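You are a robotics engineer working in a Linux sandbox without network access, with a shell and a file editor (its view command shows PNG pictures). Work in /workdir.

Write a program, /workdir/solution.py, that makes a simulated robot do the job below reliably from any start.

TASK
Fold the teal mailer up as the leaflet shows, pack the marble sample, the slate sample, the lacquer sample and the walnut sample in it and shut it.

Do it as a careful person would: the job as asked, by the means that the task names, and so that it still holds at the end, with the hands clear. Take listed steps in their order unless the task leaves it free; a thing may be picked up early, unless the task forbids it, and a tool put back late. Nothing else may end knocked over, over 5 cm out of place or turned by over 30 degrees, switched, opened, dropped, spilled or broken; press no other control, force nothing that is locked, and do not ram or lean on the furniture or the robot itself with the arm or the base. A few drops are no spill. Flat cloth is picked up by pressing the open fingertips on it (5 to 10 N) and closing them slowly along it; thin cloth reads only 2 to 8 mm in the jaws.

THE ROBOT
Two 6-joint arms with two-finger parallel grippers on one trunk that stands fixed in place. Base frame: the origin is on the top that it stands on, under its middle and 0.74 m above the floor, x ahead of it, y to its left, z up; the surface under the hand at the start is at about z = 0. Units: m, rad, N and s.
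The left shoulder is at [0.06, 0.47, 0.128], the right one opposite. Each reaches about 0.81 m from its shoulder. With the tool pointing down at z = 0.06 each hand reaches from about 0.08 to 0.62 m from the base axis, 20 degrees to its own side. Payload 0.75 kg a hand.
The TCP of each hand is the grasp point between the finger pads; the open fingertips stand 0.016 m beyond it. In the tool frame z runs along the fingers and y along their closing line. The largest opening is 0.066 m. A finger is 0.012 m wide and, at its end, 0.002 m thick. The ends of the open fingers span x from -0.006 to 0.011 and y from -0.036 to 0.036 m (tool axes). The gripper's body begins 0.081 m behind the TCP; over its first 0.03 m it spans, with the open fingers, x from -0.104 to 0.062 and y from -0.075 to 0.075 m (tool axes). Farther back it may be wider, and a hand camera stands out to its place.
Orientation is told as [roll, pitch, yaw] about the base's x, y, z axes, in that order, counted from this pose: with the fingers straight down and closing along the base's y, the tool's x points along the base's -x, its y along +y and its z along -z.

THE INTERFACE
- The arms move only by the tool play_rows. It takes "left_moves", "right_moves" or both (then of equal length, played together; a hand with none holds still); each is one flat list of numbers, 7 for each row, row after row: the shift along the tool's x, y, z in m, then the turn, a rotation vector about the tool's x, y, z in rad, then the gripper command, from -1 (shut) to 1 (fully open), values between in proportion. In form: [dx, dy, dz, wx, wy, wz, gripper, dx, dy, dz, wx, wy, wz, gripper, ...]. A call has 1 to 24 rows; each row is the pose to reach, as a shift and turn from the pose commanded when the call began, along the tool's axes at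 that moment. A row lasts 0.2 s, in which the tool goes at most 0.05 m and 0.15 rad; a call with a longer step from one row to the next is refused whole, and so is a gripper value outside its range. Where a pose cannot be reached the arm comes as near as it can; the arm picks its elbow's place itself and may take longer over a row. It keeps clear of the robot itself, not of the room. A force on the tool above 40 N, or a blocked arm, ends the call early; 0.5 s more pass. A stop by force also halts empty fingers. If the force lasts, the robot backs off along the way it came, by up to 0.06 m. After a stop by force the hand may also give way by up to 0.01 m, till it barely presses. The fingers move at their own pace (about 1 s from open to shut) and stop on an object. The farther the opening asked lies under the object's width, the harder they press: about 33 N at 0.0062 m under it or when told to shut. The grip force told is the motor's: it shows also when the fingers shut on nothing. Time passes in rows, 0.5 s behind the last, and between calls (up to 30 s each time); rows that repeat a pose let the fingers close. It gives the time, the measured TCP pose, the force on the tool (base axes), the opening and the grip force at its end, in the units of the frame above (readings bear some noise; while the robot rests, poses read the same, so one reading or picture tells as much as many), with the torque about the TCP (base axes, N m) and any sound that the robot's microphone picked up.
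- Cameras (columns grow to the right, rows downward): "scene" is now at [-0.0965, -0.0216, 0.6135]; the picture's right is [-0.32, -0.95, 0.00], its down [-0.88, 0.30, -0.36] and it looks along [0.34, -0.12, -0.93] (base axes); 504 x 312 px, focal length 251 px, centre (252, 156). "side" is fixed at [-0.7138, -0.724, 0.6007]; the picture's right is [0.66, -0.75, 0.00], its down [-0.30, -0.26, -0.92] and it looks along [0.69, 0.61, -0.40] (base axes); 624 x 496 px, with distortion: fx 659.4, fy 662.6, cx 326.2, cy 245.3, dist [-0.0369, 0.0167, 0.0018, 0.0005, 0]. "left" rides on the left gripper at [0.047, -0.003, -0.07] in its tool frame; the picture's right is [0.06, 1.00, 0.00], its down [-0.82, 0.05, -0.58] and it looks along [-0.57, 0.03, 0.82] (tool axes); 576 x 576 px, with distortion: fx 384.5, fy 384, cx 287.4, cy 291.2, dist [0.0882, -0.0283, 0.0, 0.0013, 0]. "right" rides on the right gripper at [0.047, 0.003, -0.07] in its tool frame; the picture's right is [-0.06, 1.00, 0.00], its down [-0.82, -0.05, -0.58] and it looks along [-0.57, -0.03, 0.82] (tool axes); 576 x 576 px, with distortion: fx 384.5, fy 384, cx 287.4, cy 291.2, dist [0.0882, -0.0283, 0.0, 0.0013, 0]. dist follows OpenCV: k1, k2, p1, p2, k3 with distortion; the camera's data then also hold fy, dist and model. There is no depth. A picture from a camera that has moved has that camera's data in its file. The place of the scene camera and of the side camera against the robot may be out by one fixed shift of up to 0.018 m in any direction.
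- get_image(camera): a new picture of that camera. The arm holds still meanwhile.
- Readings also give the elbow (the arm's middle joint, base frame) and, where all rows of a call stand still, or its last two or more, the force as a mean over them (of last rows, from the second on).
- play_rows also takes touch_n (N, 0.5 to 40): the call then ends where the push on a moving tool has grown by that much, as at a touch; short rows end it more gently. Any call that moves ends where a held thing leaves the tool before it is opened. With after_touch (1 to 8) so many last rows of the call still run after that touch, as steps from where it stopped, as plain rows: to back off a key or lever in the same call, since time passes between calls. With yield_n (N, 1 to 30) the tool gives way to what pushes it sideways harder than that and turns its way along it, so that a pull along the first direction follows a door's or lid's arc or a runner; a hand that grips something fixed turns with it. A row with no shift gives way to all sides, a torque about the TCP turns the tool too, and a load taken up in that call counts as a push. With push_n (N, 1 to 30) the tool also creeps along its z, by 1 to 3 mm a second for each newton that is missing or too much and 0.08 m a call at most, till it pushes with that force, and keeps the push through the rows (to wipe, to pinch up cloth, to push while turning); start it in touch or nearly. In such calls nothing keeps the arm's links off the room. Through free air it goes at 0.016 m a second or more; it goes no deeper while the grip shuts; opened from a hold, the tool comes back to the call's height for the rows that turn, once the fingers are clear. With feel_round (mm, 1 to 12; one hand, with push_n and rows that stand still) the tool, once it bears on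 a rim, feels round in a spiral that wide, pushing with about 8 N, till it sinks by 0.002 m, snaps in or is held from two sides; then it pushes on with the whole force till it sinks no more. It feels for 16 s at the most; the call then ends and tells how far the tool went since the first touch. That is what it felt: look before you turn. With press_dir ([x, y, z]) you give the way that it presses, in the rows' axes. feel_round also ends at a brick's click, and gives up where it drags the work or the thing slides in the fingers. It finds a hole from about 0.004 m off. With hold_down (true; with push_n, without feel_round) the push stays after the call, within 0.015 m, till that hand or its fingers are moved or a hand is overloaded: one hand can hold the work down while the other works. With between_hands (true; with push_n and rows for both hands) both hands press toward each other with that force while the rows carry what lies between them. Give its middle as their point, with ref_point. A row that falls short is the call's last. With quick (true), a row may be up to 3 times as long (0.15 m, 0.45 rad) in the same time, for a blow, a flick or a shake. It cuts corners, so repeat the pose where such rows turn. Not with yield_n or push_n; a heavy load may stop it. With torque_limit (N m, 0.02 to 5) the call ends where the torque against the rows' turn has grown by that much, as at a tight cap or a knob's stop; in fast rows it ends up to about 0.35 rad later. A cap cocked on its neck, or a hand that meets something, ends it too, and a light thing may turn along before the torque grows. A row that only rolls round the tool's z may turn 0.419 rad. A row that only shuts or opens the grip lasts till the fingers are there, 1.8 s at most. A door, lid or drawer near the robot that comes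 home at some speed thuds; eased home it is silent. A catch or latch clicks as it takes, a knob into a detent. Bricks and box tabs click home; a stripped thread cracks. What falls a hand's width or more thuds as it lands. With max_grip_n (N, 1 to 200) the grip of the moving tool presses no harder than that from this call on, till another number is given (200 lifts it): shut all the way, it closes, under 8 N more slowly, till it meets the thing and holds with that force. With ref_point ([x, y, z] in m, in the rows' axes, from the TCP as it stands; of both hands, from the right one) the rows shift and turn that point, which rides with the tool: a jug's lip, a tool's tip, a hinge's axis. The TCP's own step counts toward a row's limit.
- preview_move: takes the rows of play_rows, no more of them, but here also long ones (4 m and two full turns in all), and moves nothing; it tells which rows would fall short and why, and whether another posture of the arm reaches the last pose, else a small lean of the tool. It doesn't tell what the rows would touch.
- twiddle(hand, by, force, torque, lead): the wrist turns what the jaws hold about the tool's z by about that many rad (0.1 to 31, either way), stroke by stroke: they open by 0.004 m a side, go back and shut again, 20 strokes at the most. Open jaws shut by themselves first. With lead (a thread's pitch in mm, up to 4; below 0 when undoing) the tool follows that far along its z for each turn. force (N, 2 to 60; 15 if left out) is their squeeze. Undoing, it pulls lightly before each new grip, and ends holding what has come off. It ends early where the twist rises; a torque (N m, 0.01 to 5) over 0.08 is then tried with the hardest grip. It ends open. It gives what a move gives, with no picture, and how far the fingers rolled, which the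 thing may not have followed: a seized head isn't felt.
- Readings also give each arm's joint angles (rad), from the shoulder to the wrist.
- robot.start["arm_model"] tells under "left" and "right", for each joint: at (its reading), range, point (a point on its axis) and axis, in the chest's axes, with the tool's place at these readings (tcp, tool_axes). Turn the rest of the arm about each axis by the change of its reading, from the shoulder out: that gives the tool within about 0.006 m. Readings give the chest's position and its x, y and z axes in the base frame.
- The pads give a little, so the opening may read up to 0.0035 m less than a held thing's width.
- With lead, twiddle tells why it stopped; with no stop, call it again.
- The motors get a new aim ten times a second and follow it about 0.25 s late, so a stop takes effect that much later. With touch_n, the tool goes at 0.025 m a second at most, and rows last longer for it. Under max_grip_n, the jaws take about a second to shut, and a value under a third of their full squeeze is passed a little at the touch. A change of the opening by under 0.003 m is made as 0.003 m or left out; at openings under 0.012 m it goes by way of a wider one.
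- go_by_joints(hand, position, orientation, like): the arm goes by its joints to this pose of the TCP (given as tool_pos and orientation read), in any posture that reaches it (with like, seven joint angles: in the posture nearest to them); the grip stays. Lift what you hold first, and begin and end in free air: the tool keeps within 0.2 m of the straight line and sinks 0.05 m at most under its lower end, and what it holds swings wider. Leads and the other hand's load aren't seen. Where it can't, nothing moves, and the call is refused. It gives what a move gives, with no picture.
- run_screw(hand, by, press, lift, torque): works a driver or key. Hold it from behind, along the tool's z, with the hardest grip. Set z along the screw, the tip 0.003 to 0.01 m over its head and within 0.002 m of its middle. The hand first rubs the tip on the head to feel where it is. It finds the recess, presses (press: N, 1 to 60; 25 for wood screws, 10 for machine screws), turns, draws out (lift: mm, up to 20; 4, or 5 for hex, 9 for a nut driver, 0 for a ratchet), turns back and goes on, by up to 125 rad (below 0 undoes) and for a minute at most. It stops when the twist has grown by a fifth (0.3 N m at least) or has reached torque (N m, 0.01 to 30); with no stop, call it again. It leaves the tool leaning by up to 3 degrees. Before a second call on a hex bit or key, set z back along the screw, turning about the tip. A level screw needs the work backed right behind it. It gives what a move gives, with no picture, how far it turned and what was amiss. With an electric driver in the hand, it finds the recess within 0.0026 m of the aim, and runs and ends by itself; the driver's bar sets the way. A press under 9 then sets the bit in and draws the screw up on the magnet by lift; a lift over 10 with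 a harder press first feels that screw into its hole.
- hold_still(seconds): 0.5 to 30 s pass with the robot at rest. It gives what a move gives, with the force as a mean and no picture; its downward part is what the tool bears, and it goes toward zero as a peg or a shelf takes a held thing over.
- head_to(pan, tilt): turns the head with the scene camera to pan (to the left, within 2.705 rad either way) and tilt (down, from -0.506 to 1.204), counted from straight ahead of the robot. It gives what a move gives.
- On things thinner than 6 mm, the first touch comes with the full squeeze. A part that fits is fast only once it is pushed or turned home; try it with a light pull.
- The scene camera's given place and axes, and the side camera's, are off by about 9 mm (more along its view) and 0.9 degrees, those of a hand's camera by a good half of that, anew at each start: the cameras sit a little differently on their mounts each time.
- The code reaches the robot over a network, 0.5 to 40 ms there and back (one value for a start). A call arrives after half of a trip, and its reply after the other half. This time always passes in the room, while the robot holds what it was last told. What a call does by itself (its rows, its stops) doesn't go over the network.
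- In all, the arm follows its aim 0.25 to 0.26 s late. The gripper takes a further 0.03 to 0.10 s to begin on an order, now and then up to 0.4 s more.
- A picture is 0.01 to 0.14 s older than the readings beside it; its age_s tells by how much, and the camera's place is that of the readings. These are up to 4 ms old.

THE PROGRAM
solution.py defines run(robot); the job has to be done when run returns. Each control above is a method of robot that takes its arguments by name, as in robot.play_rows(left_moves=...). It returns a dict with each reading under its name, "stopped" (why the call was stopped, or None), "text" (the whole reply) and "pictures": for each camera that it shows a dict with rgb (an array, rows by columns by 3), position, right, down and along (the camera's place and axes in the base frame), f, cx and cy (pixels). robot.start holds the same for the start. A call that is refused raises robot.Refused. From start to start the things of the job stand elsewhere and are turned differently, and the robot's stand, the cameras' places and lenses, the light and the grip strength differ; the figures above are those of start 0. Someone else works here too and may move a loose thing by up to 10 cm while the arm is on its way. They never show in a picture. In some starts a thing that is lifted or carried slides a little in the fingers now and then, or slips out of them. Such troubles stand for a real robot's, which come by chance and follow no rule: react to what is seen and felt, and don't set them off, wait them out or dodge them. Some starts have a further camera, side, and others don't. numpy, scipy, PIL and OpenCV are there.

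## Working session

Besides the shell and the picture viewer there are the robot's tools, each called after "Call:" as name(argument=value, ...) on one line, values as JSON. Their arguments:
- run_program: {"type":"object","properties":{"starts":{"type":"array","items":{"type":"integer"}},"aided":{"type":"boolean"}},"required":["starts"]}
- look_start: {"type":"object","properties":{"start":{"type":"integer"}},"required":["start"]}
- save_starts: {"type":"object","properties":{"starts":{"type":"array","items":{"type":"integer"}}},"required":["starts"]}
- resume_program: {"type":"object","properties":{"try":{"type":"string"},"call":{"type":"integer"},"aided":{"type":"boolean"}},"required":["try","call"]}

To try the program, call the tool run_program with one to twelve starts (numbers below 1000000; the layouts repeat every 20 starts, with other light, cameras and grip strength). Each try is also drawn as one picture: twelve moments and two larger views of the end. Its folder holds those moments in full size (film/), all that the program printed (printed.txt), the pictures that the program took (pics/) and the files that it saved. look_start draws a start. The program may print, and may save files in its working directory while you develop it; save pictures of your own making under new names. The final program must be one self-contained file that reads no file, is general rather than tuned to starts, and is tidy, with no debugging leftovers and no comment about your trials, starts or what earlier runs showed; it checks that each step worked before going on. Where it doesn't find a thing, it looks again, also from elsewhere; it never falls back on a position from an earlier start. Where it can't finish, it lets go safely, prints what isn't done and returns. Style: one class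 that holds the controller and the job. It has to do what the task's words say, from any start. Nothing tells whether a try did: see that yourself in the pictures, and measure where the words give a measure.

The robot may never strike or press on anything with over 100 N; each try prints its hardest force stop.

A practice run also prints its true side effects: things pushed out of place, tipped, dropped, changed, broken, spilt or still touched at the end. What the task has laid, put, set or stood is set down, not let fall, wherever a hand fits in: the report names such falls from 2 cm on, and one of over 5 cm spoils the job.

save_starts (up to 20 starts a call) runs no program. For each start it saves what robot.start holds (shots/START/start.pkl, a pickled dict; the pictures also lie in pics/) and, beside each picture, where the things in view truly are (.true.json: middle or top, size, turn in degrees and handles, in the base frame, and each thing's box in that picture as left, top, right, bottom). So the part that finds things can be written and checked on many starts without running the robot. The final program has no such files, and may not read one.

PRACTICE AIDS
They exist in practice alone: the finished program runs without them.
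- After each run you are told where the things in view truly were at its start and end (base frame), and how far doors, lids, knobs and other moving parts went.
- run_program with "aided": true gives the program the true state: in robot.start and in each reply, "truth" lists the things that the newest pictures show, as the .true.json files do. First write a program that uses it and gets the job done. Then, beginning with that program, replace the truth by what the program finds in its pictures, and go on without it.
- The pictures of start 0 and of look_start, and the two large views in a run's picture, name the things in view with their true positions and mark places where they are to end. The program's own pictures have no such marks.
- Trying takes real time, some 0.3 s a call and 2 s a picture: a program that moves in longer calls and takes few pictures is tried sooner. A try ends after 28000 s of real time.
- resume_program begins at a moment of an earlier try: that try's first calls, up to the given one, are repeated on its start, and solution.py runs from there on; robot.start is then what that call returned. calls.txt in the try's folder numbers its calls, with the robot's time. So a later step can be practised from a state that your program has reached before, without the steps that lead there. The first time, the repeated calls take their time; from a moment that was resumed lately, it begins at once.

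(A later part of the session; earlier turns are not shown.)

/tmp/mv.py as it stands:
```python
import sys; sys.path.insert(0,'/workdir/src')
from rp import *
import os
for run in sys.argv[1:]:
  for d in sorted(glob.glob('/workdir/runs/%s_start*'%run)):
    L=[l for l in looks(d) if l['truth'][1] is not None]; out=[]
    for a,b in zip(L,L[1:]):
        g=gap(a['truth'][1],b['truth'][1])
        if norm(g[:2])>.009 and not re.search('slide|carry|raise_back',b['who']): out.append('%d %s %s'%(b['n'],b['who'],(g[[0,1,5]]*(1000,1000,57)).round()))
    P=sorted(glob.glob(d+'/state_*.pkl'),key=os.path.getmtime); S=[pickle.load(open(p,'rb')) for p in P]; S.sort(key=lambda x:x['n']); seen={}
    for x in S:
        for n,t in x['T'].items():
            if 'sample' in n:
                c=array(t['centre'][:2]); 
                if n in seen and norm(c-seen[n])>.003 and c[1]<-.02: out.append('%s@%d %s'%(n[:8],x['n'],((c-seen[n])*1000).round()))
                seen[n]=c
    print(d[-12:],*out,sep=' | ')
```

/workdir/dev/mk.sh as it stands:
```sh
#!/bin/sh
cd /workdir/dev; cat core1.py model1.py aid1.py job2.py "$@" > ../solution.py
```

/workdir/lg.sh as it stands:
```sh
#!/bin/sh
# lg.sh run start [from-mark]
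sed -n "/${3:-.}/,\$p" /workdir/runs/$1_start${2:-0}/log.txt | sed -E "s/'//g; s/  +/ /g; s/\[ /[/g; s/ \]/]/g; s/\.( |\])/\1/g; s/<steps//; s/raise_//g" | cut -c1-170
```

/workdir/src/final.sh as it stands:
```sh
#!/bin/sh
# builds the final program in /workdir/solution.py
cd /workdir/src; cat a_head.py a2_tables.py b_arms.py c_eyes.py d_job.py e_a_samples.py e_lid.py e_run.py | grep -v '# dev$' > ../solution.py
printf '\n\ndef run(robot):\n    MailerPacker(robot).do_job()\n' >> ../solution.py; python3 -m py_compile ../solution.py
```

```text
truly, at the end (base frame, m): teal mailer middle [0.239, 0.07, 0.002], turned -92.0 degrees; teal mailer inside top [0.243, 0.07, 0.003], turned -92.0 degrees; slate sample middle [0.277, 0.032, 0.011], turned -2.0 degrees; walnut sample middle [0.214, 0.035, 0.011], turned 179.0 degrees; blue pyjama top middle [0.324, -0.4, 0.029], its own corners (two of the hem, then the upper outer ends) [[0.372, -0.42, 0.002], [0.306, -0.414, 0.001], [0.238, -0.42, 0.001], [0.389, -0.362, 0.001]], the middle of its top edge [0.269, -0.385, 0.022], 20% lying open; teal mailer left wall top middle [0.241, 0.165, 0.065], turned to 80.3 degrees (shut 90.0, open 0.0); teal mailer left back ear middle [0.275, 0.164, 0.031], turned to 89.6 degrees (shut 90.0, open 0.0); teal mailer left outer wall middle [0.242, 0.169, 0.033], turned to 89.6 degrees (shut 90.0, open 0.0); teal mailer left inner wall middle [0.241, 0.162, 0.035], turned to 99.0 degrees (shut 90.0, open 0.0); teal mailer left lid wing middle [0.241, 0.158, 0.039], turned to 89.1 degrees (shut 90.0, open 0.0); fingertip towel middle [0.28, 0.71, 0.023], its own corners [[0.336, 0.695, 0.003], [0.292, 0.608, 0.003], [0.227, 0.621, 0.003], [0.358, 0.745, 0.003]], 27% lying open; teal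 mailer left front ear middle [0.207, 0.166, 0.032], turned to 89.5 degrees (shut 90.0, open 0.0); fingertip towel middle [0.454, 0.679, 0.019], its own corners [[0.475, 0.755, 0.003], [0.546, 0.674, 0.003], [0.334, 0.617, 0.003], [0.464, 0.736, 0.029]], 33% lying open; sample board middle [0.055, -0.251, 0.005], turned -78.0 degrees; mailer leaflet middle [0.533, 0.171, 0.133], turned -74.0 degrees; teal mailer lid middle [0.239, 0.07, 0.062], turned to 91.1 degrees (shut 90.0, open 0.0)
truly, parts that move: teal mailer left inner wall turns from 90 (shut) to 0 (open) degrees: 0 at the start, 0 to 121.5 on the way, 99 at the end; teal mailer left wall top turns from 90 (shut) to 0 (open) degrees: 0 at the start, -0.1 to 93.5 on the way, 80.3 at the end; teal mailer left back ear turns from 90 (shut) to 0 (open) degrees: 0 at the start, -16.6 to 155.3 on the way, 89.6 at the end; teal mailer left outer wall turns from 90 (shut) to 0 (open) degrees: 0 at the start, -0.1 to 90.4 on the way, 89.6 at the end; teal mailer left lid wing turns from 90 (shut) to 0 (open) degrees: 0 at the start, 0 to 156.3 on the way, 89.1 at the end; teal mailer left front ear turns from 90 (shut) to 0 (open) degrees: -0 at the start, -37.5 to 152.7 on the way, 89.5 at the end; teal mailer right back ear turns from 90 (shut) to 0 (open) degrees: 0 at the start, -36.1 to 156.5 on the way, 89.6 at the end; teal mailer right outer wall turns from 90 (shut) to 0 (open) degrees: 0 at the start, -0.1 to 90.6 on the way, 89.6 at the end

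start 16: the program ran to its end; ended at 1233 s after 864 calls; force stops 1, the hardest at 40 N; side effects: none; picture: runs/070_start16/film.png
truly, at the start (base frame, m): teal mailer middle [0.149, 0.155, 0.002], turned -102.0 degrees; marble sample middle [0.028, -0.331, 0.014], turned -3.0 degrees; teal mailer inside top [0.153, 0.154, 0.003], turned -102.0 degrees; slate sample middle [0.115, -0.245, 0.014], turned -3.0 degrees; lacquer sample middle [0.106, -0.339, 0.014], turned -9.0 degrees; walnut sample middle [0.038, -0.237, 0.014], turned -9.0 degrees; blue pyjama top middle [0.324, -0.4, 0.029], its own corners (two of the hem, then the upper outer ends) [[0.372, -0.42, 0.002], [0.306, -0.414, 0.001], [0.238, -0.42, 0.001], [0.389, -0.362, 0.001]], the middle of its top edge [0.269, -0.385, 0.022], 20% lying open; fingertip towel middle [0.454, 0.679, 0.019], its own corners [[0.475, 0.755, 0.003], [0.546, 0.674, 0.003], [0.334, 0.617, 0.003], [0.465, 0.736, 0.029]], 33% lying open; teal mailer left inner wall middle [0.191, 0.35, 0.002], turned to 0.0 degrees (shut 90.0, open 0.0); teal mailer left lid wing middle [0.354, 0.224, 0.002], turned to 0.0 degrees (shut 90.0, open 0.0); teal mailer left back ear middle [0.265, 0.256, 0.002], turned to 0.0 degrees (shut 90.0, open 0.0); teal mailer left wall top middle [0.184, 0.316, 0.002], turned to 0.0 degrees (shut 90.0, open 0.0); sample board middle [0.072, -0.288, 0.005], turned -6.0 degrees; teal mailer left outer wall middle [0.177, 0.282, 0.002], turned to 0.0 degrees (shut 90.0, open 0.0); mailer leaflet middle [0.557, 0.135, 0.133], turned -79.0 degrees; teal mailer left front ear middle [0.085, 0.294, 0.002], turned to -0.0 degrees (shut 90.0, open 0.0)
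truly, at the end (base frame, m): teal mailer middle [0.241, 0.074, 0.002], turned -92.0 degrees; marble sample middle [0.277, 0.109, 0.011], turned 88.0 degrees; teal mailer inside top [0.245, 0.074, 0.003], turned -92.0 degrees; slate sample middle [0.278, 0.036, 0.011], turned 178.0 degrees; lacquer sample middle [0.226, 0.111, 0.011], turned 88.0 degrees; walnut sample middle [0.215, 0.038, 0.011], turned -3.0 degrees; blue pyjama top middle [0.324, -0.4, 0.029], its own corners (two of the hem, then the upper outer ends) [[0.372, -0.42, 0.002], [0.306, -0.414, 0.001], [0.238, -0.42, 0.001], [0.389, -0.362, 0.001]], the middle of its top edge [0.269, -0.385, 0.022], 20% lying open; teal mailer left wall top middle [0.245, 0.169, 0.065], turned to 80.6 degrees (shut 90.0, open 0.0); teal mailer left outer wall middle [0.245, 0.172, 0.033], turned to 89.6 degrees (shut 90.0, open 0.0); teal mailer left back ear middle [0.278, 0.167, 0.031], turned to 89.6 degrees (shut 90.0, open 0.0); teal mailer left inner wall middle [0.244, 0.165, 0.035], turned to 98.6 degrees (shut 90.0, open 0.0); teal mailer left lid wing middle [0.245, 0.161, 0.039], turned to 89.1 degrees (shut 90.0, open 0.0); fingertip towel middle [0.28, 0.71, 0.023], its own corners [[0.336, 0.695, 0.003], [0.292, 0.608, 0.003], [0.227, 0.621, 0.003], [0.358, 0.745, 0.003]], 27% lying open; teal mailer left front ear middle [0.21, 0.17, 0.032], turned to 89.5 degrees (shut 90.0, open 0.0); fingertip towel middle [0.454, 0.679, 0.019], its own corners [[0.475, 0.755, 0.003], [0.546, 0.674, 0.003], [0.334, 0.617, 0.003], [0.465, 0.736, 0.029]], 33% lying open; sample board middle [0.072, -0.288, 0.005], turned -6.0 degrees
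truly, parts that move: teal mailer left inner wall turns from 90 (shut) to 0 (open) degrees: 0 at the start, 0 to 114.4 on the way, 98.6 at the end; teal mailer left lid wing turns from 90 (shut) to 0 (open) degrees: 0 at the start, 0 to 155.7 on the way, 89.1 at the end; teal mailer left back ear turns from 90 (shut) to 0 (open) degrees: 0 at the start, -12.9 to 154 on the way, 89.6 at the end; teal mailer left wall top turns from 90 (shut) to 0 (open) degrees: 0 at the start, -0.3 to 96.8 on the way, 80.6 at the end; teal mailer left outer wall turns from 90 (shut) to 0 (open) degrees: 0 at the start, -0.1 to 90.4 on the way, 89.6 at the end; teal mailer left front ear turns from 90 (shut) to 0 (open) degrees: -0 at the start, -28.9 to 143.8 on the way, 89.5 at the end; teal mailer right back ear turns from 90 (shut) to 0 (open) degrees: 0 at the start, -32.7 to 156.3 on the way, 89.6 at the end; teal mailer right outer wall turns from 90 (shut) to 0 (open) degrees: 0 at the start, -0.1 to 91 on the way, 89.6 at the end

start 17: the program ran to its end; ended at 1205 s after 849 calls; force stops 1, the hardest at 40 N; side effects: none; picture: runs/070_start17/film.png
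truly, at the start (base frame, m): teal mailer middle [0.041, 0.184, 0.002], turned -109.0 degrees; marble sample middle [0.126, -0.253, 0.014], turned 129.0 degrees; teal mailer inside top [0.045, 0.183, 0.003], turned -109.0 degrees; slate sample middle [0.005, -0.246, 0.014], turned 129.0 degrees; lacquer sample middle [0.081, -0.19, 0.014], turned 123.0 degrees; walnut sample middle [0.05, -0.309, 0.014], turned 123.0 degrees; blue pyjama top middle [0.324, -0.4, 0.029], its own corners (two of the hem, then the upper outer ends) [[0.372, -0.42, 0.002], [0.306, -0.414, 0.001], [0.238, -0.42, 0.001], [0.389, -0.362, 0.001]], the middle of its top edge [0.269, -0.385, 0.022], 20% lying open; fingertip towel middle [0.454, 0.679, 0.019], its own corners [[0.475, 0.755, 0.003], [0.546, 0.674, 0.003], [0.334, 0.617, 0.003], [0.464, 0.736, 0.029]], 33% lying open; mailer leaflet middle [0.544, 0.195, 0.133], turned -73.0 degrees; fingertip towel middle [0.28, 0.71, 0.023], its own corners [[0.336, 0.695, 0.003], [0.292, 0.608, 0.003], [0.227, 0.621, 0.003], [0.358, 0.745, 0.003]], 27% lying open; teal mailer left lid wing middle [0.252, 0.229, 0.002], turned to 0.0 degrees (shut 90.0, open 0.0); teal mailer left back ear middle [0.167, 0.271, 0.002], turned to 0.0 degrees (shut 90.0, open 0.0); teal mailer left inner wall middle [0.105, 0.373, 0.002], turned to 0.0 degrees (shut 90.0, open 0.0); sample board middle [0.066, -0.25, 0.005], turned 126.0 degrees; teal mailer left wall top middle [0.094, 0.341, 0.002], turned to 0.0 degrees (shut 90.0, open 0.0)
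truly, at the end (base frame, m): teal mailer middle [0.241, 0.068, 0.002], turned -90.0 degrees; marble sample middle [0.273, 0.106, 0.011], turned 0.0 degrees; teal mailer inside top [0.245, 0.068, 0.003], turned -90.0 degrees; slate sample middle [0.278, 0.033, 0.011], turned -179.0 degrees; lacquer sample middle [0.219, 0.104, 0.011], turned 0.0 degrees; walnut sample middle [0.22, 0.03, 0.011], turned 180.0 degrees; blue pyjama top middle [0.324, -0.4, 0.029], its own corners (two of the hem, then the upper outer ends) [[0.372, -0.42, 0.002], [0.306, -0.414, 0.001], [0.238, -0.42, 0.001], [0.389, -0.362, 0.001]], the middle of its top edge [0.269, -0.385, 0.022], 20% lying open; teal mailer left wall top middle [0.241, 0.163, 0.065], turned to 80.1 degrees (shut 90.0, open 0.0); teal mailer left back ear middle [0.274, 0.163, 0.031], turned to 89.6 degrees (shut 90.0, open 0.0); teal mailer left outer wall middle [0.241, 0.166, 0.033], turned to 89.6 degrees (shut 90.0, open 0.0); fingertip towel middle [0.28, 0.71, 0.023], its own corners [[0.336, 0.695, 0.003], [0.292, 0.608, 0.003], [0.227, 0.621, 0.003], [0.358, 0.745, 0.003]], 27% lying open; teal mailer left inner wall middle [0.241, 0.159, 0.035], turned to 99.2 degrees (shut 90.0, open 0.0); teal mailer left lid wing middle [0.241, 0.155, 0.039], turned to 89.1 degrees (shut 90.0, open 0.0); fingertip towel middle [0.454, 0.679, 0.019], its own corners [[0.475, 0.755, 0.003], [0.546, 0.674, 0.003], [0.334, 0.617, 0.003], [0.464, 0.736, 0.029]], 33% lying open; teal mailer left front ear middle [0.207, 0.163, 0.032], turned to 89.5 degrees (shut 90.0, open 0.0); mailer leaflet middle [0.544, 0.195, 0.133], turned -73.0 degrees
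truly, parts that move: teal mailer left lid wing turns from 90 (shut) to 0 (open) degrees: 0 at the start, 0 to 156.6 on the way, 89.1 at the end; teal mailer left back ear turns from 90 (shut) to 0 (open) degrees: 0 at the start, -15.7 to 156.2 on the way, 89.6 at the end; teal mailer left inner wall turns from 90 (shut) to 0 (open) degrees: 0 at the start, 0 to 119.8 on the way, 99.2 at the end; teal mailer left wall top turns from 90 (shut) to 0 (open) degrees: 0 at the start, -0.1 to 97.3 on the way, 80.1 at the end; teal mailer right back ear turns from 90 (shut) to 0 (open) degrees: 0 at the start, -35.6 to 152.3 on the way, 89.6 at the end; teal mailer back wall turns from 90 (shut) to 0 (open) degrees: -0 at the start, -0 to 149.4 on the way, 91 at the end; teal mailer right outer wall turns from 90 (shut) to 0 (open) degrees: 0 at the start, -0.1 to 90.8 on the way, 89.6 at the end; teal mailer right wall top turns from 90 (shut) to 0 (open) degrees: 0 at the start, -1.2 to 99 on the way, 87.3 at the end

start 18: the program ran to its end; ended at 1162 s after 808 calls; force stops 1, the hardest at 40 N; side effects: none; picture: runs/070_start18/film.png
truly, at the start (base frame, m): teal mailer middle [0.113, 0.184, 0.002], turned -77.0 degrees; marble sample middle [0.263, -0.21, 0.014], turned 105.0 degrees; teal mailer inside top [0.116, 0.185, 0.003], turned -77.0 degrees; slate sample middle [0.155, -0.153, 0.014], turned 105.0 degrees; lacquer sample middle [0.247, -0.134, 0.014], turned 99.0 degrees; walnut sample middle [0.171, -0.229, 0.014], turned 99.0 degrees; teal mailer right lid wing middle [0.319, 0.12, 0.002], turned to 0.0 degrees (shut 90.0, open 0.0); teal mailer right back ear middle [0.23, 0.086, 0.002], turned to 0.0 degrees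 (shut 90.0, open 0.0); teal mailer lid middle [0.292, 0.227, 0.002], turned to -0.0 degrees (shut 90.0, open 0.0); teal mailer tuck flap middle [0.377, 0.247, 0.002], turned to -0.0 degrees (shut 90.0, open 0.0); teal mailer back wall middle [0.203, 0.206, 0.002], turned to -0.0 degrees (shut 90.0, open 0.0); mailer leaflet middle [0.552, 0.213, 0.133], turned -89.0 degrees; blue pyjama top middle [0.324, -0.4, 0.029], its own corners (two of the hem, then the upper outer ends) [[0.372, -0.42, 0.002], [0.306, -0.414, 0.001], [0.238, -0.42, 0.001], [0.389, -0.362, 0.001]], the middle of its top edge [0.269, -0.385, 0.022], 20% lying open; sample board middle [0.209, -0.181, 0.005], turned 102.0 degrees; teal mailer right outer wall middle [0.143, 0.058, 0.002], turned to 0.0 degrees (shut 90.0, open 0.0); teal mailer right wall top middle [0.151, 0.024, 0.002], turned to 0.0 degrees (shut 90.0, open 0.0)
truly, at the end (base frame, m): teal mailer middle [0.238, 0.067, 0.002], turned -91.0 degrees; marble sample middle [0.277, 0.103, 0.011], turned -2.0 degrees; teal mailer inside top [0.242, 0.067, 0.003], turned -91.0 degrees; slate sample middle [0.275, 0.03, 0.011], turned -179.0 degrees; lacquer sample middle [0.215, 0.103, 0.011], turned -1.0 degrees; walnut sample middle [0.212, 0.032, 0.011], turned -1.0 degrees; blue pyjama top middle [0.324, -0.4, 0.029], its own corners (two of the hem, then the upper outer ends) [[0.372, -0.42, 0.002], [0.306, -0.414, 0.001], [0.238, -0.42, 0.001], [0.389, -0.362, 0.001]], the middle of its top edge [0.269, -0.385, 0.022], 20% lying open; teal mailer left wall top middle [0.239, 0.162, 0.065], turned to 88.6 degrees (shut 90.0, open 0.0); fingertip towel middle [0.28, 0.71, 0.023], its own corners [[0.336, 0.695, 0.003], [0.292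, 0.608, 0.003], [0.227, 0.621, 0.003], [0.358, 0.745, 0.003]], 27% lying open; teal mailer left back ear middle [0.272, 0.162, 0.031], turned to 89.6 degrees (shut 90.0, open 0.0); teal mailer left outer wall middle [0.239, 0.166, 0.033], turned to 89.6 degrees (shut 90.0, open 0.0); teal mailer left inner wall middle [0.239, 0.159, 0.034], turned to 90.7 degrees (shut 90.0, open 0.0); teal mailer left lid wing middle [0.239, 0.155, 0.039], turned to 89.1 degrees (shut 90.0, open 0.0); fingertip towel middle [0.454, 0.679, 0.019], its own corners [[0.475, 0.755, 0.003], [0.546, 0.674, 0.003], [0.334, 0.617, 0.003], [0.464, 0.736, 0.029]], 33% lying open; sample board middle [0.209, -0.181, 0.005], turned 102.0 degrees; teal mailer left front ear middle [0.205, 0.163, 0.032], turned to 89.5 degrees (shut 90.0, open 0.0)
truly, parts that move: teal mailer right lid wing turns from 90 (shut) to 0 (open) degrees: 0 at the start, 0 to 156.2 on the way, 89.1 at the end; teal mailer right back ear turns from 90 (shut) to 0 (open) degrees: 0 at the start, -37.6 to 156 on the way, 89.6 at the end; teal mailer lid turns from 90 (shut) to 0 (open) degrees: -0 at the start, -6.8 to 91 on the way, 91 at the end; teal mailer tuck flap turns from 90 (shut) to 0 (open) degrees: -0 at the start, -1.5 to 118.5 on the way, 88.6 at the end; teal mailer back wall turns from 90 (shut) to 0 (open) degrees: -0 at the start, -0 to 150.2 on the way, 91.2 at the end; teal mailer right outer wall turns from 90 (shut) to 0 (open) degrees: 0 at the start, -0.1 to 91.1 on the way, 89.7 at the end; teal mailer right wall top turns from 90 (shut) to 0 (open) degrees: 0 at the start, -0.1 to 97.7 on the way, 79.2 at the end; teal mailer front wall turns from 90 (shut) to 0 (open) degrees: 0 at the start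, 0 to 149.4 on the way, 89.2 at the end

start 19: the program ran to its end; ended at 1164 s after 806 calls; force stops 0; side effects: none; picture: runs/070_start19/film.png
truly, at the start (base frame, m): teal mailer middle [0.13, 0.177, 0.002], turned -57.0 degrees; marble sample middle [0.158, -0.219, 0.014], turned 145.0 degrees; teal mailer inside top [0.134, 0.18, 0.003], turned -57.0 degrees; slate sample middle [0.038, -0.245, 0.014], turned 145.0 degrees; lacquer sample middle [0.097, -0.171, 0.014], turned 139.0 degrees; walnut sample middle [0.1, -0.293, 0.014], turned 139.0 degrees; teal mailer right inner wall middle [0.239, 0.011, 0.002], turned to 0.0 degrees (shut 90.0, open 0.0); teal mailer right wall top middle [0.22, 0.039, 0.002], turned to 0.0 degrees (shut 90.0, open 0.0); teal mailer right outer wall middle [0.201, 0.068, 0.002], turned to 0.0 degrees (shut 90.0, open 0.0); teal mailer right back ear middle [0.274, 0.125, 0.002], turned to 0.0 degrees (shut 90.0, open 0.0); teal mailer right front ear middle [0.12, 0.025, 0.002], turned to -0.0 degrees (shut 90.0, open 0.0); blue pyjama top middle [0.324, -0.4, 0.029], its own corners (two of the hem, then the upper outer ends) [[0.372, -0.42, 0.002], [0.306, -0.414, 0.001], [0.238, -0.42, 0.001], [0.389, -0.362, 0.001]], the middle of its top edge [0.269, -0.385, 0.022], 20% lying open; mailer leaflet middle [0.53, 0.095, 0.133], turned -107.0 degrees; teal mailer right lid wing middle [0.346, 0.186, 0.002], turned to 0.0 degrees (shut 90.0, open 0.0); teal mailer back wall middle [0.208, 0.228, 0.002], turned to -0.0 degrees (shut 90.0, open 0.0); teal mailer front wall middle [0.053, 0.127, 0.002], turned to 0.0 degrees (shut 90.0, open 0.0)
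truly, at the end (base frame, m): teal mailer middle [0.238, 0.073, 0.002], turned -90.0 degrees; marble sample middle [0.275, 0.111, 0.011], turned 179.0 degrees; teal mailer inside top [0.242, 0.073, 0.003], turned -90.0 degrees; slate sample middle [0.275, 0.038, 0.011], turned 0.0 degrees; lacquer sample middle [0.217, 0.107, 0.011], turned -3.0 degrees; walnut sample middle [0.219, 0.038, 0.011], turned 179.0 degrees; blue pyjama top middle [0.324, -0.4, 0.029], its own corners (two of the hem, then the upper outer ends) [[0.372, -0.42, 0.002], [0.306, -0.414, 0.001], [0.238, -0.42, 0.001], [0.389, -0.362, 0.001]], the middle of its top edge [0.269, -0.385, 0.022], 20% lying open; teal mailer left wall top middle [0.238, 0.168, 0.065], turned to 79.5 degrees (shut 90.0, open 0.0); teal mailer left back ear middle [0.271, 0.168, 0.031], turned to 89.6 degrees (shut 90.0, open 0.0); teal mailer left outer wall middle [0.238, 0.171, 0.033], turned to 89.7 degrees (shut 90.0, open 0.0); fingertip towel middle [0.28, 0.71, 0.023], its own corners [[0.336, 0.695, 0.003], [0.292, 0.608, 0.003], [0.227, 0.621, 0.003], [0.358, 0.745, 0.003]], 27% lying open; teal mailer left inner wall middle [0.238, 0.164, 0.035], turned to 99.7 degrees (shut 90.0, open 0.0); teal mailer left lid wing middle [0.238, 0.16, 0.039], turned to 89.1 degrees (shut 90.0, open 0.0); teal mailer left front ear middle [0.203, 0.168, 0.032], turned to 89.6 degrees (shut 90.0, open 0.0); fingertip towel middle [0.454, 0.679, 0.019], its own corners [[0.475, 0.755, 0.003], [0.546, 0.674, 0.003], [0.334, 0.617, 0.003], [0.464, 0.736, 0.029]], 33% lying open; sample board middle [0.098, -0.232, 0.005], turned 142.0 degrees
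truly, parts that move: teal mailer right inner wall turns from 90 (shut) to 0 (open) degrees: 0 at the start, 0 to 123.9 on the way, 98.5 at the end; teal mailer right wall top turns from 90 (shut) to 0 (open) degrees: 0 at the start, 0 to 99.1 on the way, 80.8 at the end; teal mailer right outer wall turns from 90 (shut) to 0 (open) degrees: 0 at the start, -0.1 to 90.7 on the way, 89.6 at the end; teal mailer right back ear turns from 90 (shut) to 0 (open) degrees: 0 at the start, -37.2 to 155.3 on the way, 89.6 at the end; teal mailer right front ear turns from 90 (shut) to 0 (open) degrees: -0 at the start, -28.4 to 172 on the way, 89.5 at the end; teal mailer right lid wing turns from 90 (shut) to 0 (open) degrees: 0 at the start, -0.1 to 157.8 on the way, 89.1 at the end; teal mailer back wall turns from 90 (shut) to 0 (open) degrees: -0 at the start, -0 to 150.1 on the way, 91.2 at the end; teal mailer front wall turns from 90 (shut) to 0 (open) degrees: 0 at the start, 0 to 148.5 on the way, 89.2 at the end
```

```bash
cd /workdir
python3 st.py 070 | sed 's/stopped in row/stop/; s/the force on the tool passed its limit/F/; s/(the readings.*//'; cd src; python3 /tmp/mv.py 070 | grep "|"
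```

```text
070_start0 pry rb20 fw15 ri23 li24 | sweep 88 91 85 83 83 84 | pinch  p12.9 l8.7** d9.6 | p13.5 l8.4** d9.0 | straighten 1 | maxF 29
      !! 342 roll<roll_side stop 6 (right hand): F at 40 N 
070_start8 pry rb22 fw14 ri25 li23 | sweep 87 91 85 82 82 82 | pinch  p14.5 p14.3 l8.3** d8.7 | p13.3 l8.5** d8.9 | straighten 1 | maxF 31
070_start9 pry rb22 fw14 ri27 li22 | sweep 86 91 87 83 82 82 | pinch  p15.1 p14.6 p14.2 l8.4** d9.1 | p13.7 l8.6** d9.1 | straighten 1 | maxF 34
070_start10 pry rb20 fw16 ri25 li22 | sweep 87 90 86 81 82 82 | pinch  p15.3 p15.1 p15.1 p15.1 p14.8 p14.3 l8.6** d9.1 | p14.0 l9.6 p14.0 l8.6** d9.1 | straighten 1 | maxF 25
      Trying to fold the right wall: the right wall springs open again.
      RAW out of reach, approached as far as the arm can: row 6 (row 6: joint 5 at its end (1 is at the shoulder); short by 0.004 m and 0.087 rad) / right j
      !! 406 roll_side<fold_side right hand short: row 6 (row 6: joint 5 at its end (1 is at the shoulder); short by 0.004 m and 0.087 rad)
070_start11 pry rb23 fw14 ri25 li22 | sweep 87 94 86 84 | pinch  p13.9 l9.9 p13.6 l8.8** d9.2 | p14.3 l9.2** d9.2 | straighten 1 | maxF 30
      RAW out of reach, approached as far as the arm can: row 3 (row 3: the arm would meet the robot's body; short by 0.008 m and 0.0 rad) / right joints al
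      !! 608 pick<pack right hand short: row 3 (row 3: the arm would meet the robot's body; short by 0.008 m and 0.0 rad)
      Trying to pack the lacquer sample: it found no way there; nothing moved.
      CRASH Traceback (most recent call last):
      RAW out of reach, approached as far as the arm can: row 4 (row 4: the arm would meet the robot's body; short by 0.005 m and 0.0 rad) / right joints al
      !! 634 pick<pack right hand short: row 4 (row 4: the arm would meet the robot's body; short by 0.005 m and 0.0 rad)
      Trying to pack the lacquer sample: it found no way there; nothing moved.
      CRASH Traceback (most recent call last):
      Trying to pack the lacquer sample: the fingers have come down on something.
      Trying to pack the lacquer sample: the fingers have come down on something.
      Not done: pack the lacquer sample; pack the walnut sample; fold in the left lid wing; fold in the right lid wing; crease the tuck flap; shut the lid.
070_start13 pry rb21 fw14 ri19 | sweep 87 91 | pinch  p13.3 l8.2 d8.6 p13.8 l8.2 d8.6 p13.8 l8.2 d8.5 p13.3 l8.2 d8.5 p13.0 l8.2 d8.6 p13.4 l8.2 d8.5 p13.1 l8.2 d9.0 p13.4 l8.0 d8.3 p13.3 l8.2 d8.3 p13.4 l8.2 d8.6 p13.3 l8.0 d8.6 p13.0 l8.2 d8.3 p13.0 l8.0 d8.6 p13.4 l8.0 d8.6 p13.4 l8.0 d8.6 p13.3 l8.0 d8.6 | | straighten 1 | maxF 38
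      !! 97 slide<lay_straight stop 9 (right hand): F at 40 N 
      !! 105 slide<lay_straight stop 3 (left hand): F at 40 N 
      Trying to fold the right wall: the right wall springs open again.
      !! 423 wait<roll_side stopped (right hand): F at 40 N 
      Trying to fold the right wall: the right wall springs open again.
      Trying to fold the right wall: the right wall springs open again.
      Trying to fold the right wall: the right wall springs open again.
      Not done: fold the right wall; fold in the left ears; fold the left wall; bring the mailer to the samples; pack the marble sample; pack the slate samp
070_start14 pry rb23 fw15 ri26 li23 | sweep 87 92 88 83 82 84 | pinch  p15.4 p15.0 p14.7 p14.4 l8.6** d9.3 | p13.8 l9.3** d9.3 | straighten 1 | maxF 28
070_start15 pry rb23 fw16 ri26 li24 | sweep 86 91 84 86 83 83 | pinch  p13.3 l8.7** d9.0 | p13.3 l8.5** d8.8 | straighten 1 | maxF 32
070_start16 pry rb20 fw14 ri4 ri10 ri26 li22 | sweep 86 92 85 84 83 84 | pinch  p14.2 l8.7** d9.3 | p13.6** l8.7 | straighten 1 | maxF 28
      !! 99 slide<lay_straight stop 3 (left hand): F at 40 N 
      Trying to fold the right wall: the right wall does not come up.
      route approach<grip_lid left cost 1.0 ends 36 37
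070_start17 pry rb23 0 0 fw15 ri23 li22 | sweep 86 88 85 83 83 82 | pinch  p13.3 l8.4** d9.1 | p13.7 l8.4** d9.1 | straighten 1 | maxF 28
      !! 193 pry<raise_front_wall stop 2 (left hand): F at 40 N 
      Trying to pack the walnut sample: the sample is not where it was seen.
070_start18 pry rb22 fw15 ri26 li21 | sweep 85 90 84 84 81 82 | pinch  p13.5 l8.4** d8.9 | p13.5 l8.4** d8.9 | straighten 1 | maxF 28
      !! 347 roll<roll_side stop 6 (right hand): F at 40 N 
      Trying to pack the marble sample: the fingers have come down on something.
070_start19 pry rb22 fw16 ri26 li21 | sweep 88 92 84 83 83 84 | pinch  p13.5 l8.5** d8.8 | p13.7 l8.5** d9.0 | straighten 1 | maxF 25
      route approach<grip_lid left cost 1.0 ends 37 38
/070_start18 | lacquer @363 [-1. 16.]
```

```bash
cd /workdir; ./lg.sh 070 13 "MARK fold_in_the_right" | grep -v "slid" | head -36; echo; ./lg.sh 070 10 "MARK fold_in_the_right" | grep -v "slid" | sed -n '9,30p'; echo;  ./lg.sh 070 15 "MARK fold_in_the_right" | grep -v "slid" | sed -n '9,26p'
```

```text
MARK fold_in_the_right_ears call 282 t 416.6
L 286 carry<hold_for [254 211 0] e [-2.2 2.2 0.6] s76 rfe 91(-6) 
L 292 approach<pry [252 208 0] e [-4.1 -0.7 0.6] s59 r72 rfe 91(-10) 
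 bear bear<pry z -0.2 r tip [-22.7 -222.3 25.4] err [0 -0.5 -0.2] F 14 w 64.3
L 306 pry<start_side [255 215 1] e [-2.5 0.5 0.5] s74 r85 riwa 19(-2) rfe 91(-10) 
L 309 carry<hold_for [270 191 -1] e [-1.4 2.8 0.5] s78 rfe 91(-9) 
L 316 approach<straighten_back_wall [270 191 -1] e [-1.5 3.2 0.9] s79 r71 
L 322 straighten_back_wall<start_side [270 191 -1] e [-1.3 3.4 1] s78 r86 bwa 89(+1) 
L 326 approach<start_side [269 191 -1] e [-2.4 2.9 0.6] s77 r88 rfe 91(-7) 
 at 332 (0, 6, 42) r tip [-15.7 -204 28.1] err [2.3 -1.2 -4.8] F 5 w 0.0
 at 333 (20, 11, 50) r tip [-18.1 -172 67.3] err [-0 -0.3 -2.5] F 8 w 0.0
 at 334 (50, 12, 52) r tip [-18.8 -127.8 88] err [-0.7 -1.5 -6.7] F 8 w 0.0
 at 335 (70, 12, 52) r tip [-19.8 -92.8 92.7] err [-1.6 -0.1 -6] F 8 w 0.0
L 339 start_side<fold_side [271 194 0] e [-2.5 0.9 0.5] s73 r92 riwa 38(-6) rowa 27(-0) rfe 91(-7) 
 at 348 (45, 2, 26) r tip [-18.4 -157.4 42.3] err [1 -0.5 -3.4] F 2 w 21.9
 at 349 (70, 4, 28) r tip [-18.9 -128.9 60.2] err [1.1 0.4 -1.4] F 8 w 25.0
 at 350 (90, 10, 30) r tip [-18.9 -102.4 63.4] err [1.1 0.1 -2] F 13 w 25.0
 at 351 (90, 45, 35) r tip [-19.6 -94.5 59.4] err [0.4 2.2 -2.3] F 13 w 25.8
 at 352 (90, 70, 35) r tip [-20.4 -93.6 52] err [-0.4 1 -5.4] F 18 w 25.3
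 at 353 (90, 90, 35) r tip [-20.3 -93.4 51.5] err [-0.3 -1.7 -0.6] F 32 w 25.1
L 355 roll_side<fold_side [272 195 0] e [-1.3 2.3 0.6] s82 rwat 68(+22) rowa 87(-2) rfe 91(-7) riwa 65(-29) 
 !! 356 roll<fold_side stopped in row 6 (right hand): the held thing left the tool
 at 357 (90, 89, 37) r tip [-21.6 -91.7 44.2] err [-4.3 -0.9 -6.4] F 5 w 23.2
 at 358 (90, 88, 42) r tip [-18.3 -85.5 46.8] err [-5.3 2 -2.7] F 16 w 25.4
 at 359 (90, 88, 50) r tip [-13.4 -78.4 39.3] err [-2.9 2.6 6.1] F 24 w 36.8
 !! 360 roll<fold_side stopped in row 4 (right hand): the held thing left the tool
 at 361 (90, 90, 68) r tip [-10.1 -85.1 36.8] err [-0.4 3.3 4.1] F 14 w 21.8
 at 362 pinched r tip [-15 -91 39] err [-5.4 4 3.2] F 15 w 13.3
 at 363 level r tip [-14 -92.9 36.9] err [-4.3 2 4.5] F 18 w 8.2
 at 364 dragged r tip [-14.1 -93.3 29] err [-4.3 1.6 6.6] F 16 w 8.6
 at 367 pinched r tip [-15.9 -92.4 34.9] err [-6.3 2.7 -0.8] F 15 w 13.8
 at 368 level r tip [-13.6 -94.7 33.7] err [-3.9 0.4 1.2] F 15 w 8.2
 at 369 dragged r tip [-13.1 -94.3 30.7] err [-3.4 0.9 8.2] F 19 w 8.6
 at 372 pinched r tip [-14.2 -93.1 33.7] err [-4.5 2.1 -2] F 18 w 13.8
 at 373 level r tip [-13.1 -95.2 33.6] err [-3.4 -0.1 1.1] F 14 w 8.2
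 at 374 dragged r tip [-12.8 -95 31.3] err [-3.1 -0 8.8] F 18 w 8.5

L 326 approach<start_side [272 192 0] e [4 5.9 0.2] s75 r84 rfe 90(-8) 
 at 332 (0, 6, 42) r tip [-19.1 -201.6 30.2] err [-1 1.1 -2.7] F 5 w 0.0
 at 333 (20, 11, 50) r tip [-21.2 -170.5 67.3] err [-3 1.1 -2.6] F 6 w 0.0
 at 334 (50, 12, 52) r tip [-22.7 -125.6 91.4] err [-4.4 0.7 -3.4] F 7 w 0.0
 at 335 (70, 12, 52) r tip [-23.5 -91.3 96] err [-5.2 1.4 -2.8] F 7 w 0.0
L 339 start_side<fold_side [273 196 1] e [4.3 4.5 0.4] s77 r50 riwa 33(-2) rowa 35(-2) rfe 90(-8) 
L 343 carry<hold_for [270 189 -1] e [4.8 5.5 0.5] s78 rfe 90(-8) 
 at 352 (45, 2, 26) r tip [-19.9 -156 44.1] err [-0.4 0.8 -1.7] F 3 w 22.9
 at 353 (70, 4, 28) r tip [-20.9 -128.7 61.6] err [-0.9 0.5 -0.1] F 7 w 22.9
 at 354 (90, 10, 30) r tip [-20.9 -102.8 64.5] err [-0.9 -0.3 -1] F 13 w 22.6
 at 355 (90, 45, 35) r tip [-22 -94 60.4] err [-1.8 2.6 -1.3] F 11 w 24.2
 at 356 (90, 70, 35) r tip [-22 -94.2 50] err [-1.9 0.5 -7.2] F 13 w 25.2
 at 357 (90, 90, 35) r tip [-21.6 -92.5 48.9] err [-1.6 -0.9 -3.3] F 23 w 26.5
L 359 roll_side<fold_side [270 190 -1] e [5 5.3 0.6] s78 rwat 98(-8) rowa 90(-5) riwa 39(-3) rbe 93(-9) 
 at 360 (90, 89, 37) r tip [-23.2 -90.7 42.6] err [-5.8 0.1 -8] F 9 w 26.5
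 at 361 (90, 88, 42) r tip [-23.3 -87.3 38.5] err [-10.2 0.6 -10.9] F 13 w 26.8
 at 362 (90, 88, 50) r tip [-18.1 -81 22.2] err [-7.4 0.4 -10.9] F 16 w 36.9
 at 363 (90, 90, 68) r tip [-17.6 -87.1 21.2] err [-7.7 1.6 -11.4] F 9 w 25.0
 at 364 pinched r tip [-19.1 -93.2 25.1] err [-9.3 2.2 -10.5] F 18 w 15.3
 at 367 pinched r tip [-13.9 -94.6 26.4] err [-4.2 0.8 -9.2] F 19 w 15.1
 at 370 pinched r tip [-11.2 -94.5 28.9] err [-1.6 0.9 -6.7] F 19 w 15.1
 at 373 pinched r tip [-12.3 -94.7 27.3] err [-2.6 0.7 -8.3] F 18 w 15.1

L 330 approach<start_side [272 192 0] e [0.9 1.5 0.4] s74 r90 rfe 91(-9) 
 at 336 (0, 6, 42) r tip [-15.9 -200.2 31.3] err [2.2 2.5 -1.7] F 4 w 0.0
 at 337 (20, 11, 50) r tip [-19.6 -169 69.6] err [-1.5 2.6 -0.3] F 6 w 0.0
 at 338 (50, 12, 52) r tip [-20.8 -124.9 93] err [-2.5 1.4 -1.8] F 7 w 0.0
 at 339 (70, 12, 52) r tip [-21.2 -91.1 97.6] err [-3 1.6 -1.2] F 8 w 0.0
L 343 start_side<fold_side [274 194 1] e [0.5 -0.4 0] s74 r86 riwa 34(-4) rowa 31(+1) rfe 91(-8) 
 at 352 (45, 2, 26) r tip [-20.7 -156.1 41.3] err [-1.2 0.8 -4.4] F 3 w 21.6
 at 353 (70, 4, 28) r tip [-20.8 -127.5 59.6] err [-0.7 1.7 -2.2] F 6 w 24.6
 at 354 (90, 10, 30) r tip [-20.8 -103.1 62.9] err [-0.8 -0.6 -2.6] F 17 w 24.3
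 at 355 (90, 45, 35) r tip [-20.9 -94.5 58.2] err [-0.8 2.2 -3.5] F 9 w 25.4
 at 356 (90, 70, 35) r tip [-21.7 -93.6 50] err [-1.7 1 -7.3] F 15 w 25.1
 at 357 (90, 90, 35) r tip [-21.7 -93.4 49.8] err [-1.6 -1.8 -2.3] F 32 w 25.0
L 359 roll_side<fold_side [275 196 1] e [1.3 0.5 0.5] s77 rwat 90(-0) rowa 88(+0) rfe 89(-6) riwa 45(-9) 
 !! 360 roll<fold_side stopped in row 6 (right hand): the held thing left the tool
 at 361 (90, 89, 37) r tip [-23.9 -91.2 41.6] err [-6.5 -0.3 -8.8] F 6 w 24.8
 at 362 (90, 88, 42) r tip [-19.1 -87.3 44.1] err [-6.2 0.5 -5.3] F 18 w 24.8
 at 363 (90, 88, 50) r tip [-14.2 -78.8 41.7] err [-3.8 2.3 8.5] F 17 w 38.7
 !! 364 roll<fold_side stopped in row 6 (right hand): the held thing left the tool
```

```bash
cd /workdir; ls; ls src; wc -l src/*.py; cat src/final.sh src/mk.sh; cat lg.sh
```

```text
__pycache__
dev
lg.sh
pics
runs
shots
solution.py
src
st.py
start0
a2_tables.py
a_head.py
all.txt
b_arms.py
c_eyes.py
d_job.py
dev.py
draw.py
e_a_samples.py
e_lid.py
e_run.py
fake.py
final.sh
lay.py
mk.sh
rp.py
sub.py
ts1.py
tv1.py
tv2.py
    44 src/a2_tables.py
   270 src/a_head.py
   326 src/b_arms.py
   199 src/c_eyes.py
   463 src/d_job.py
    88 src/dev.py
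    11 src/draw.py
   154 src/e_a_samples.py
   115 src/e_lid.py
    68 src/e_run.py
    69 src/fake.py
    12 src/lay.py
    41 src/rp.py
     2 src/sub.py
    27 src/ts1.py
    20 src/tv1.py
    18 src/tv2.py
  1927 total
#!/bin/sh
# builds the final program in /workdir/solution.py
cd /workdir/src; cat a_head.py a2_tables.py b_arms.py c_eyes.py d_job.py e_a_samples.py e_lid.py e_run.py | grep -v '# dev$' > ../solution.py
printf '\n\ndef run(robot):\n    MailerPacker(robot).do_job()\n' >> ../solution.py; python3 -m py_compile ../solution.py
#!/bin/sh
# mk.sh 'python body of run'
cd /workdir/src; cat a_head.py a2_tables.py b_arms.py c_eyes.py d_job.py $(ls e_*.py 2>/dev/null) dev.py > ../solution.py
printf 'def run(robot):\n    %s\n' "$1" >> ../solution.py; python3 -m py_compile ../solution.py
#!/bin/sh
# lg.sh run start [from-mark]
sed -n "/${3:-.}/,\$p" /workdir/runs/$1_start${2:-0}/log.txt | sed -E "s/'//g; s/  +/ /g; s/\[ /[/g; s/ \]/]/g; s/\.( |\])/\1/g; s/<steps//; s/raise_//g" | cut -c1-170
```

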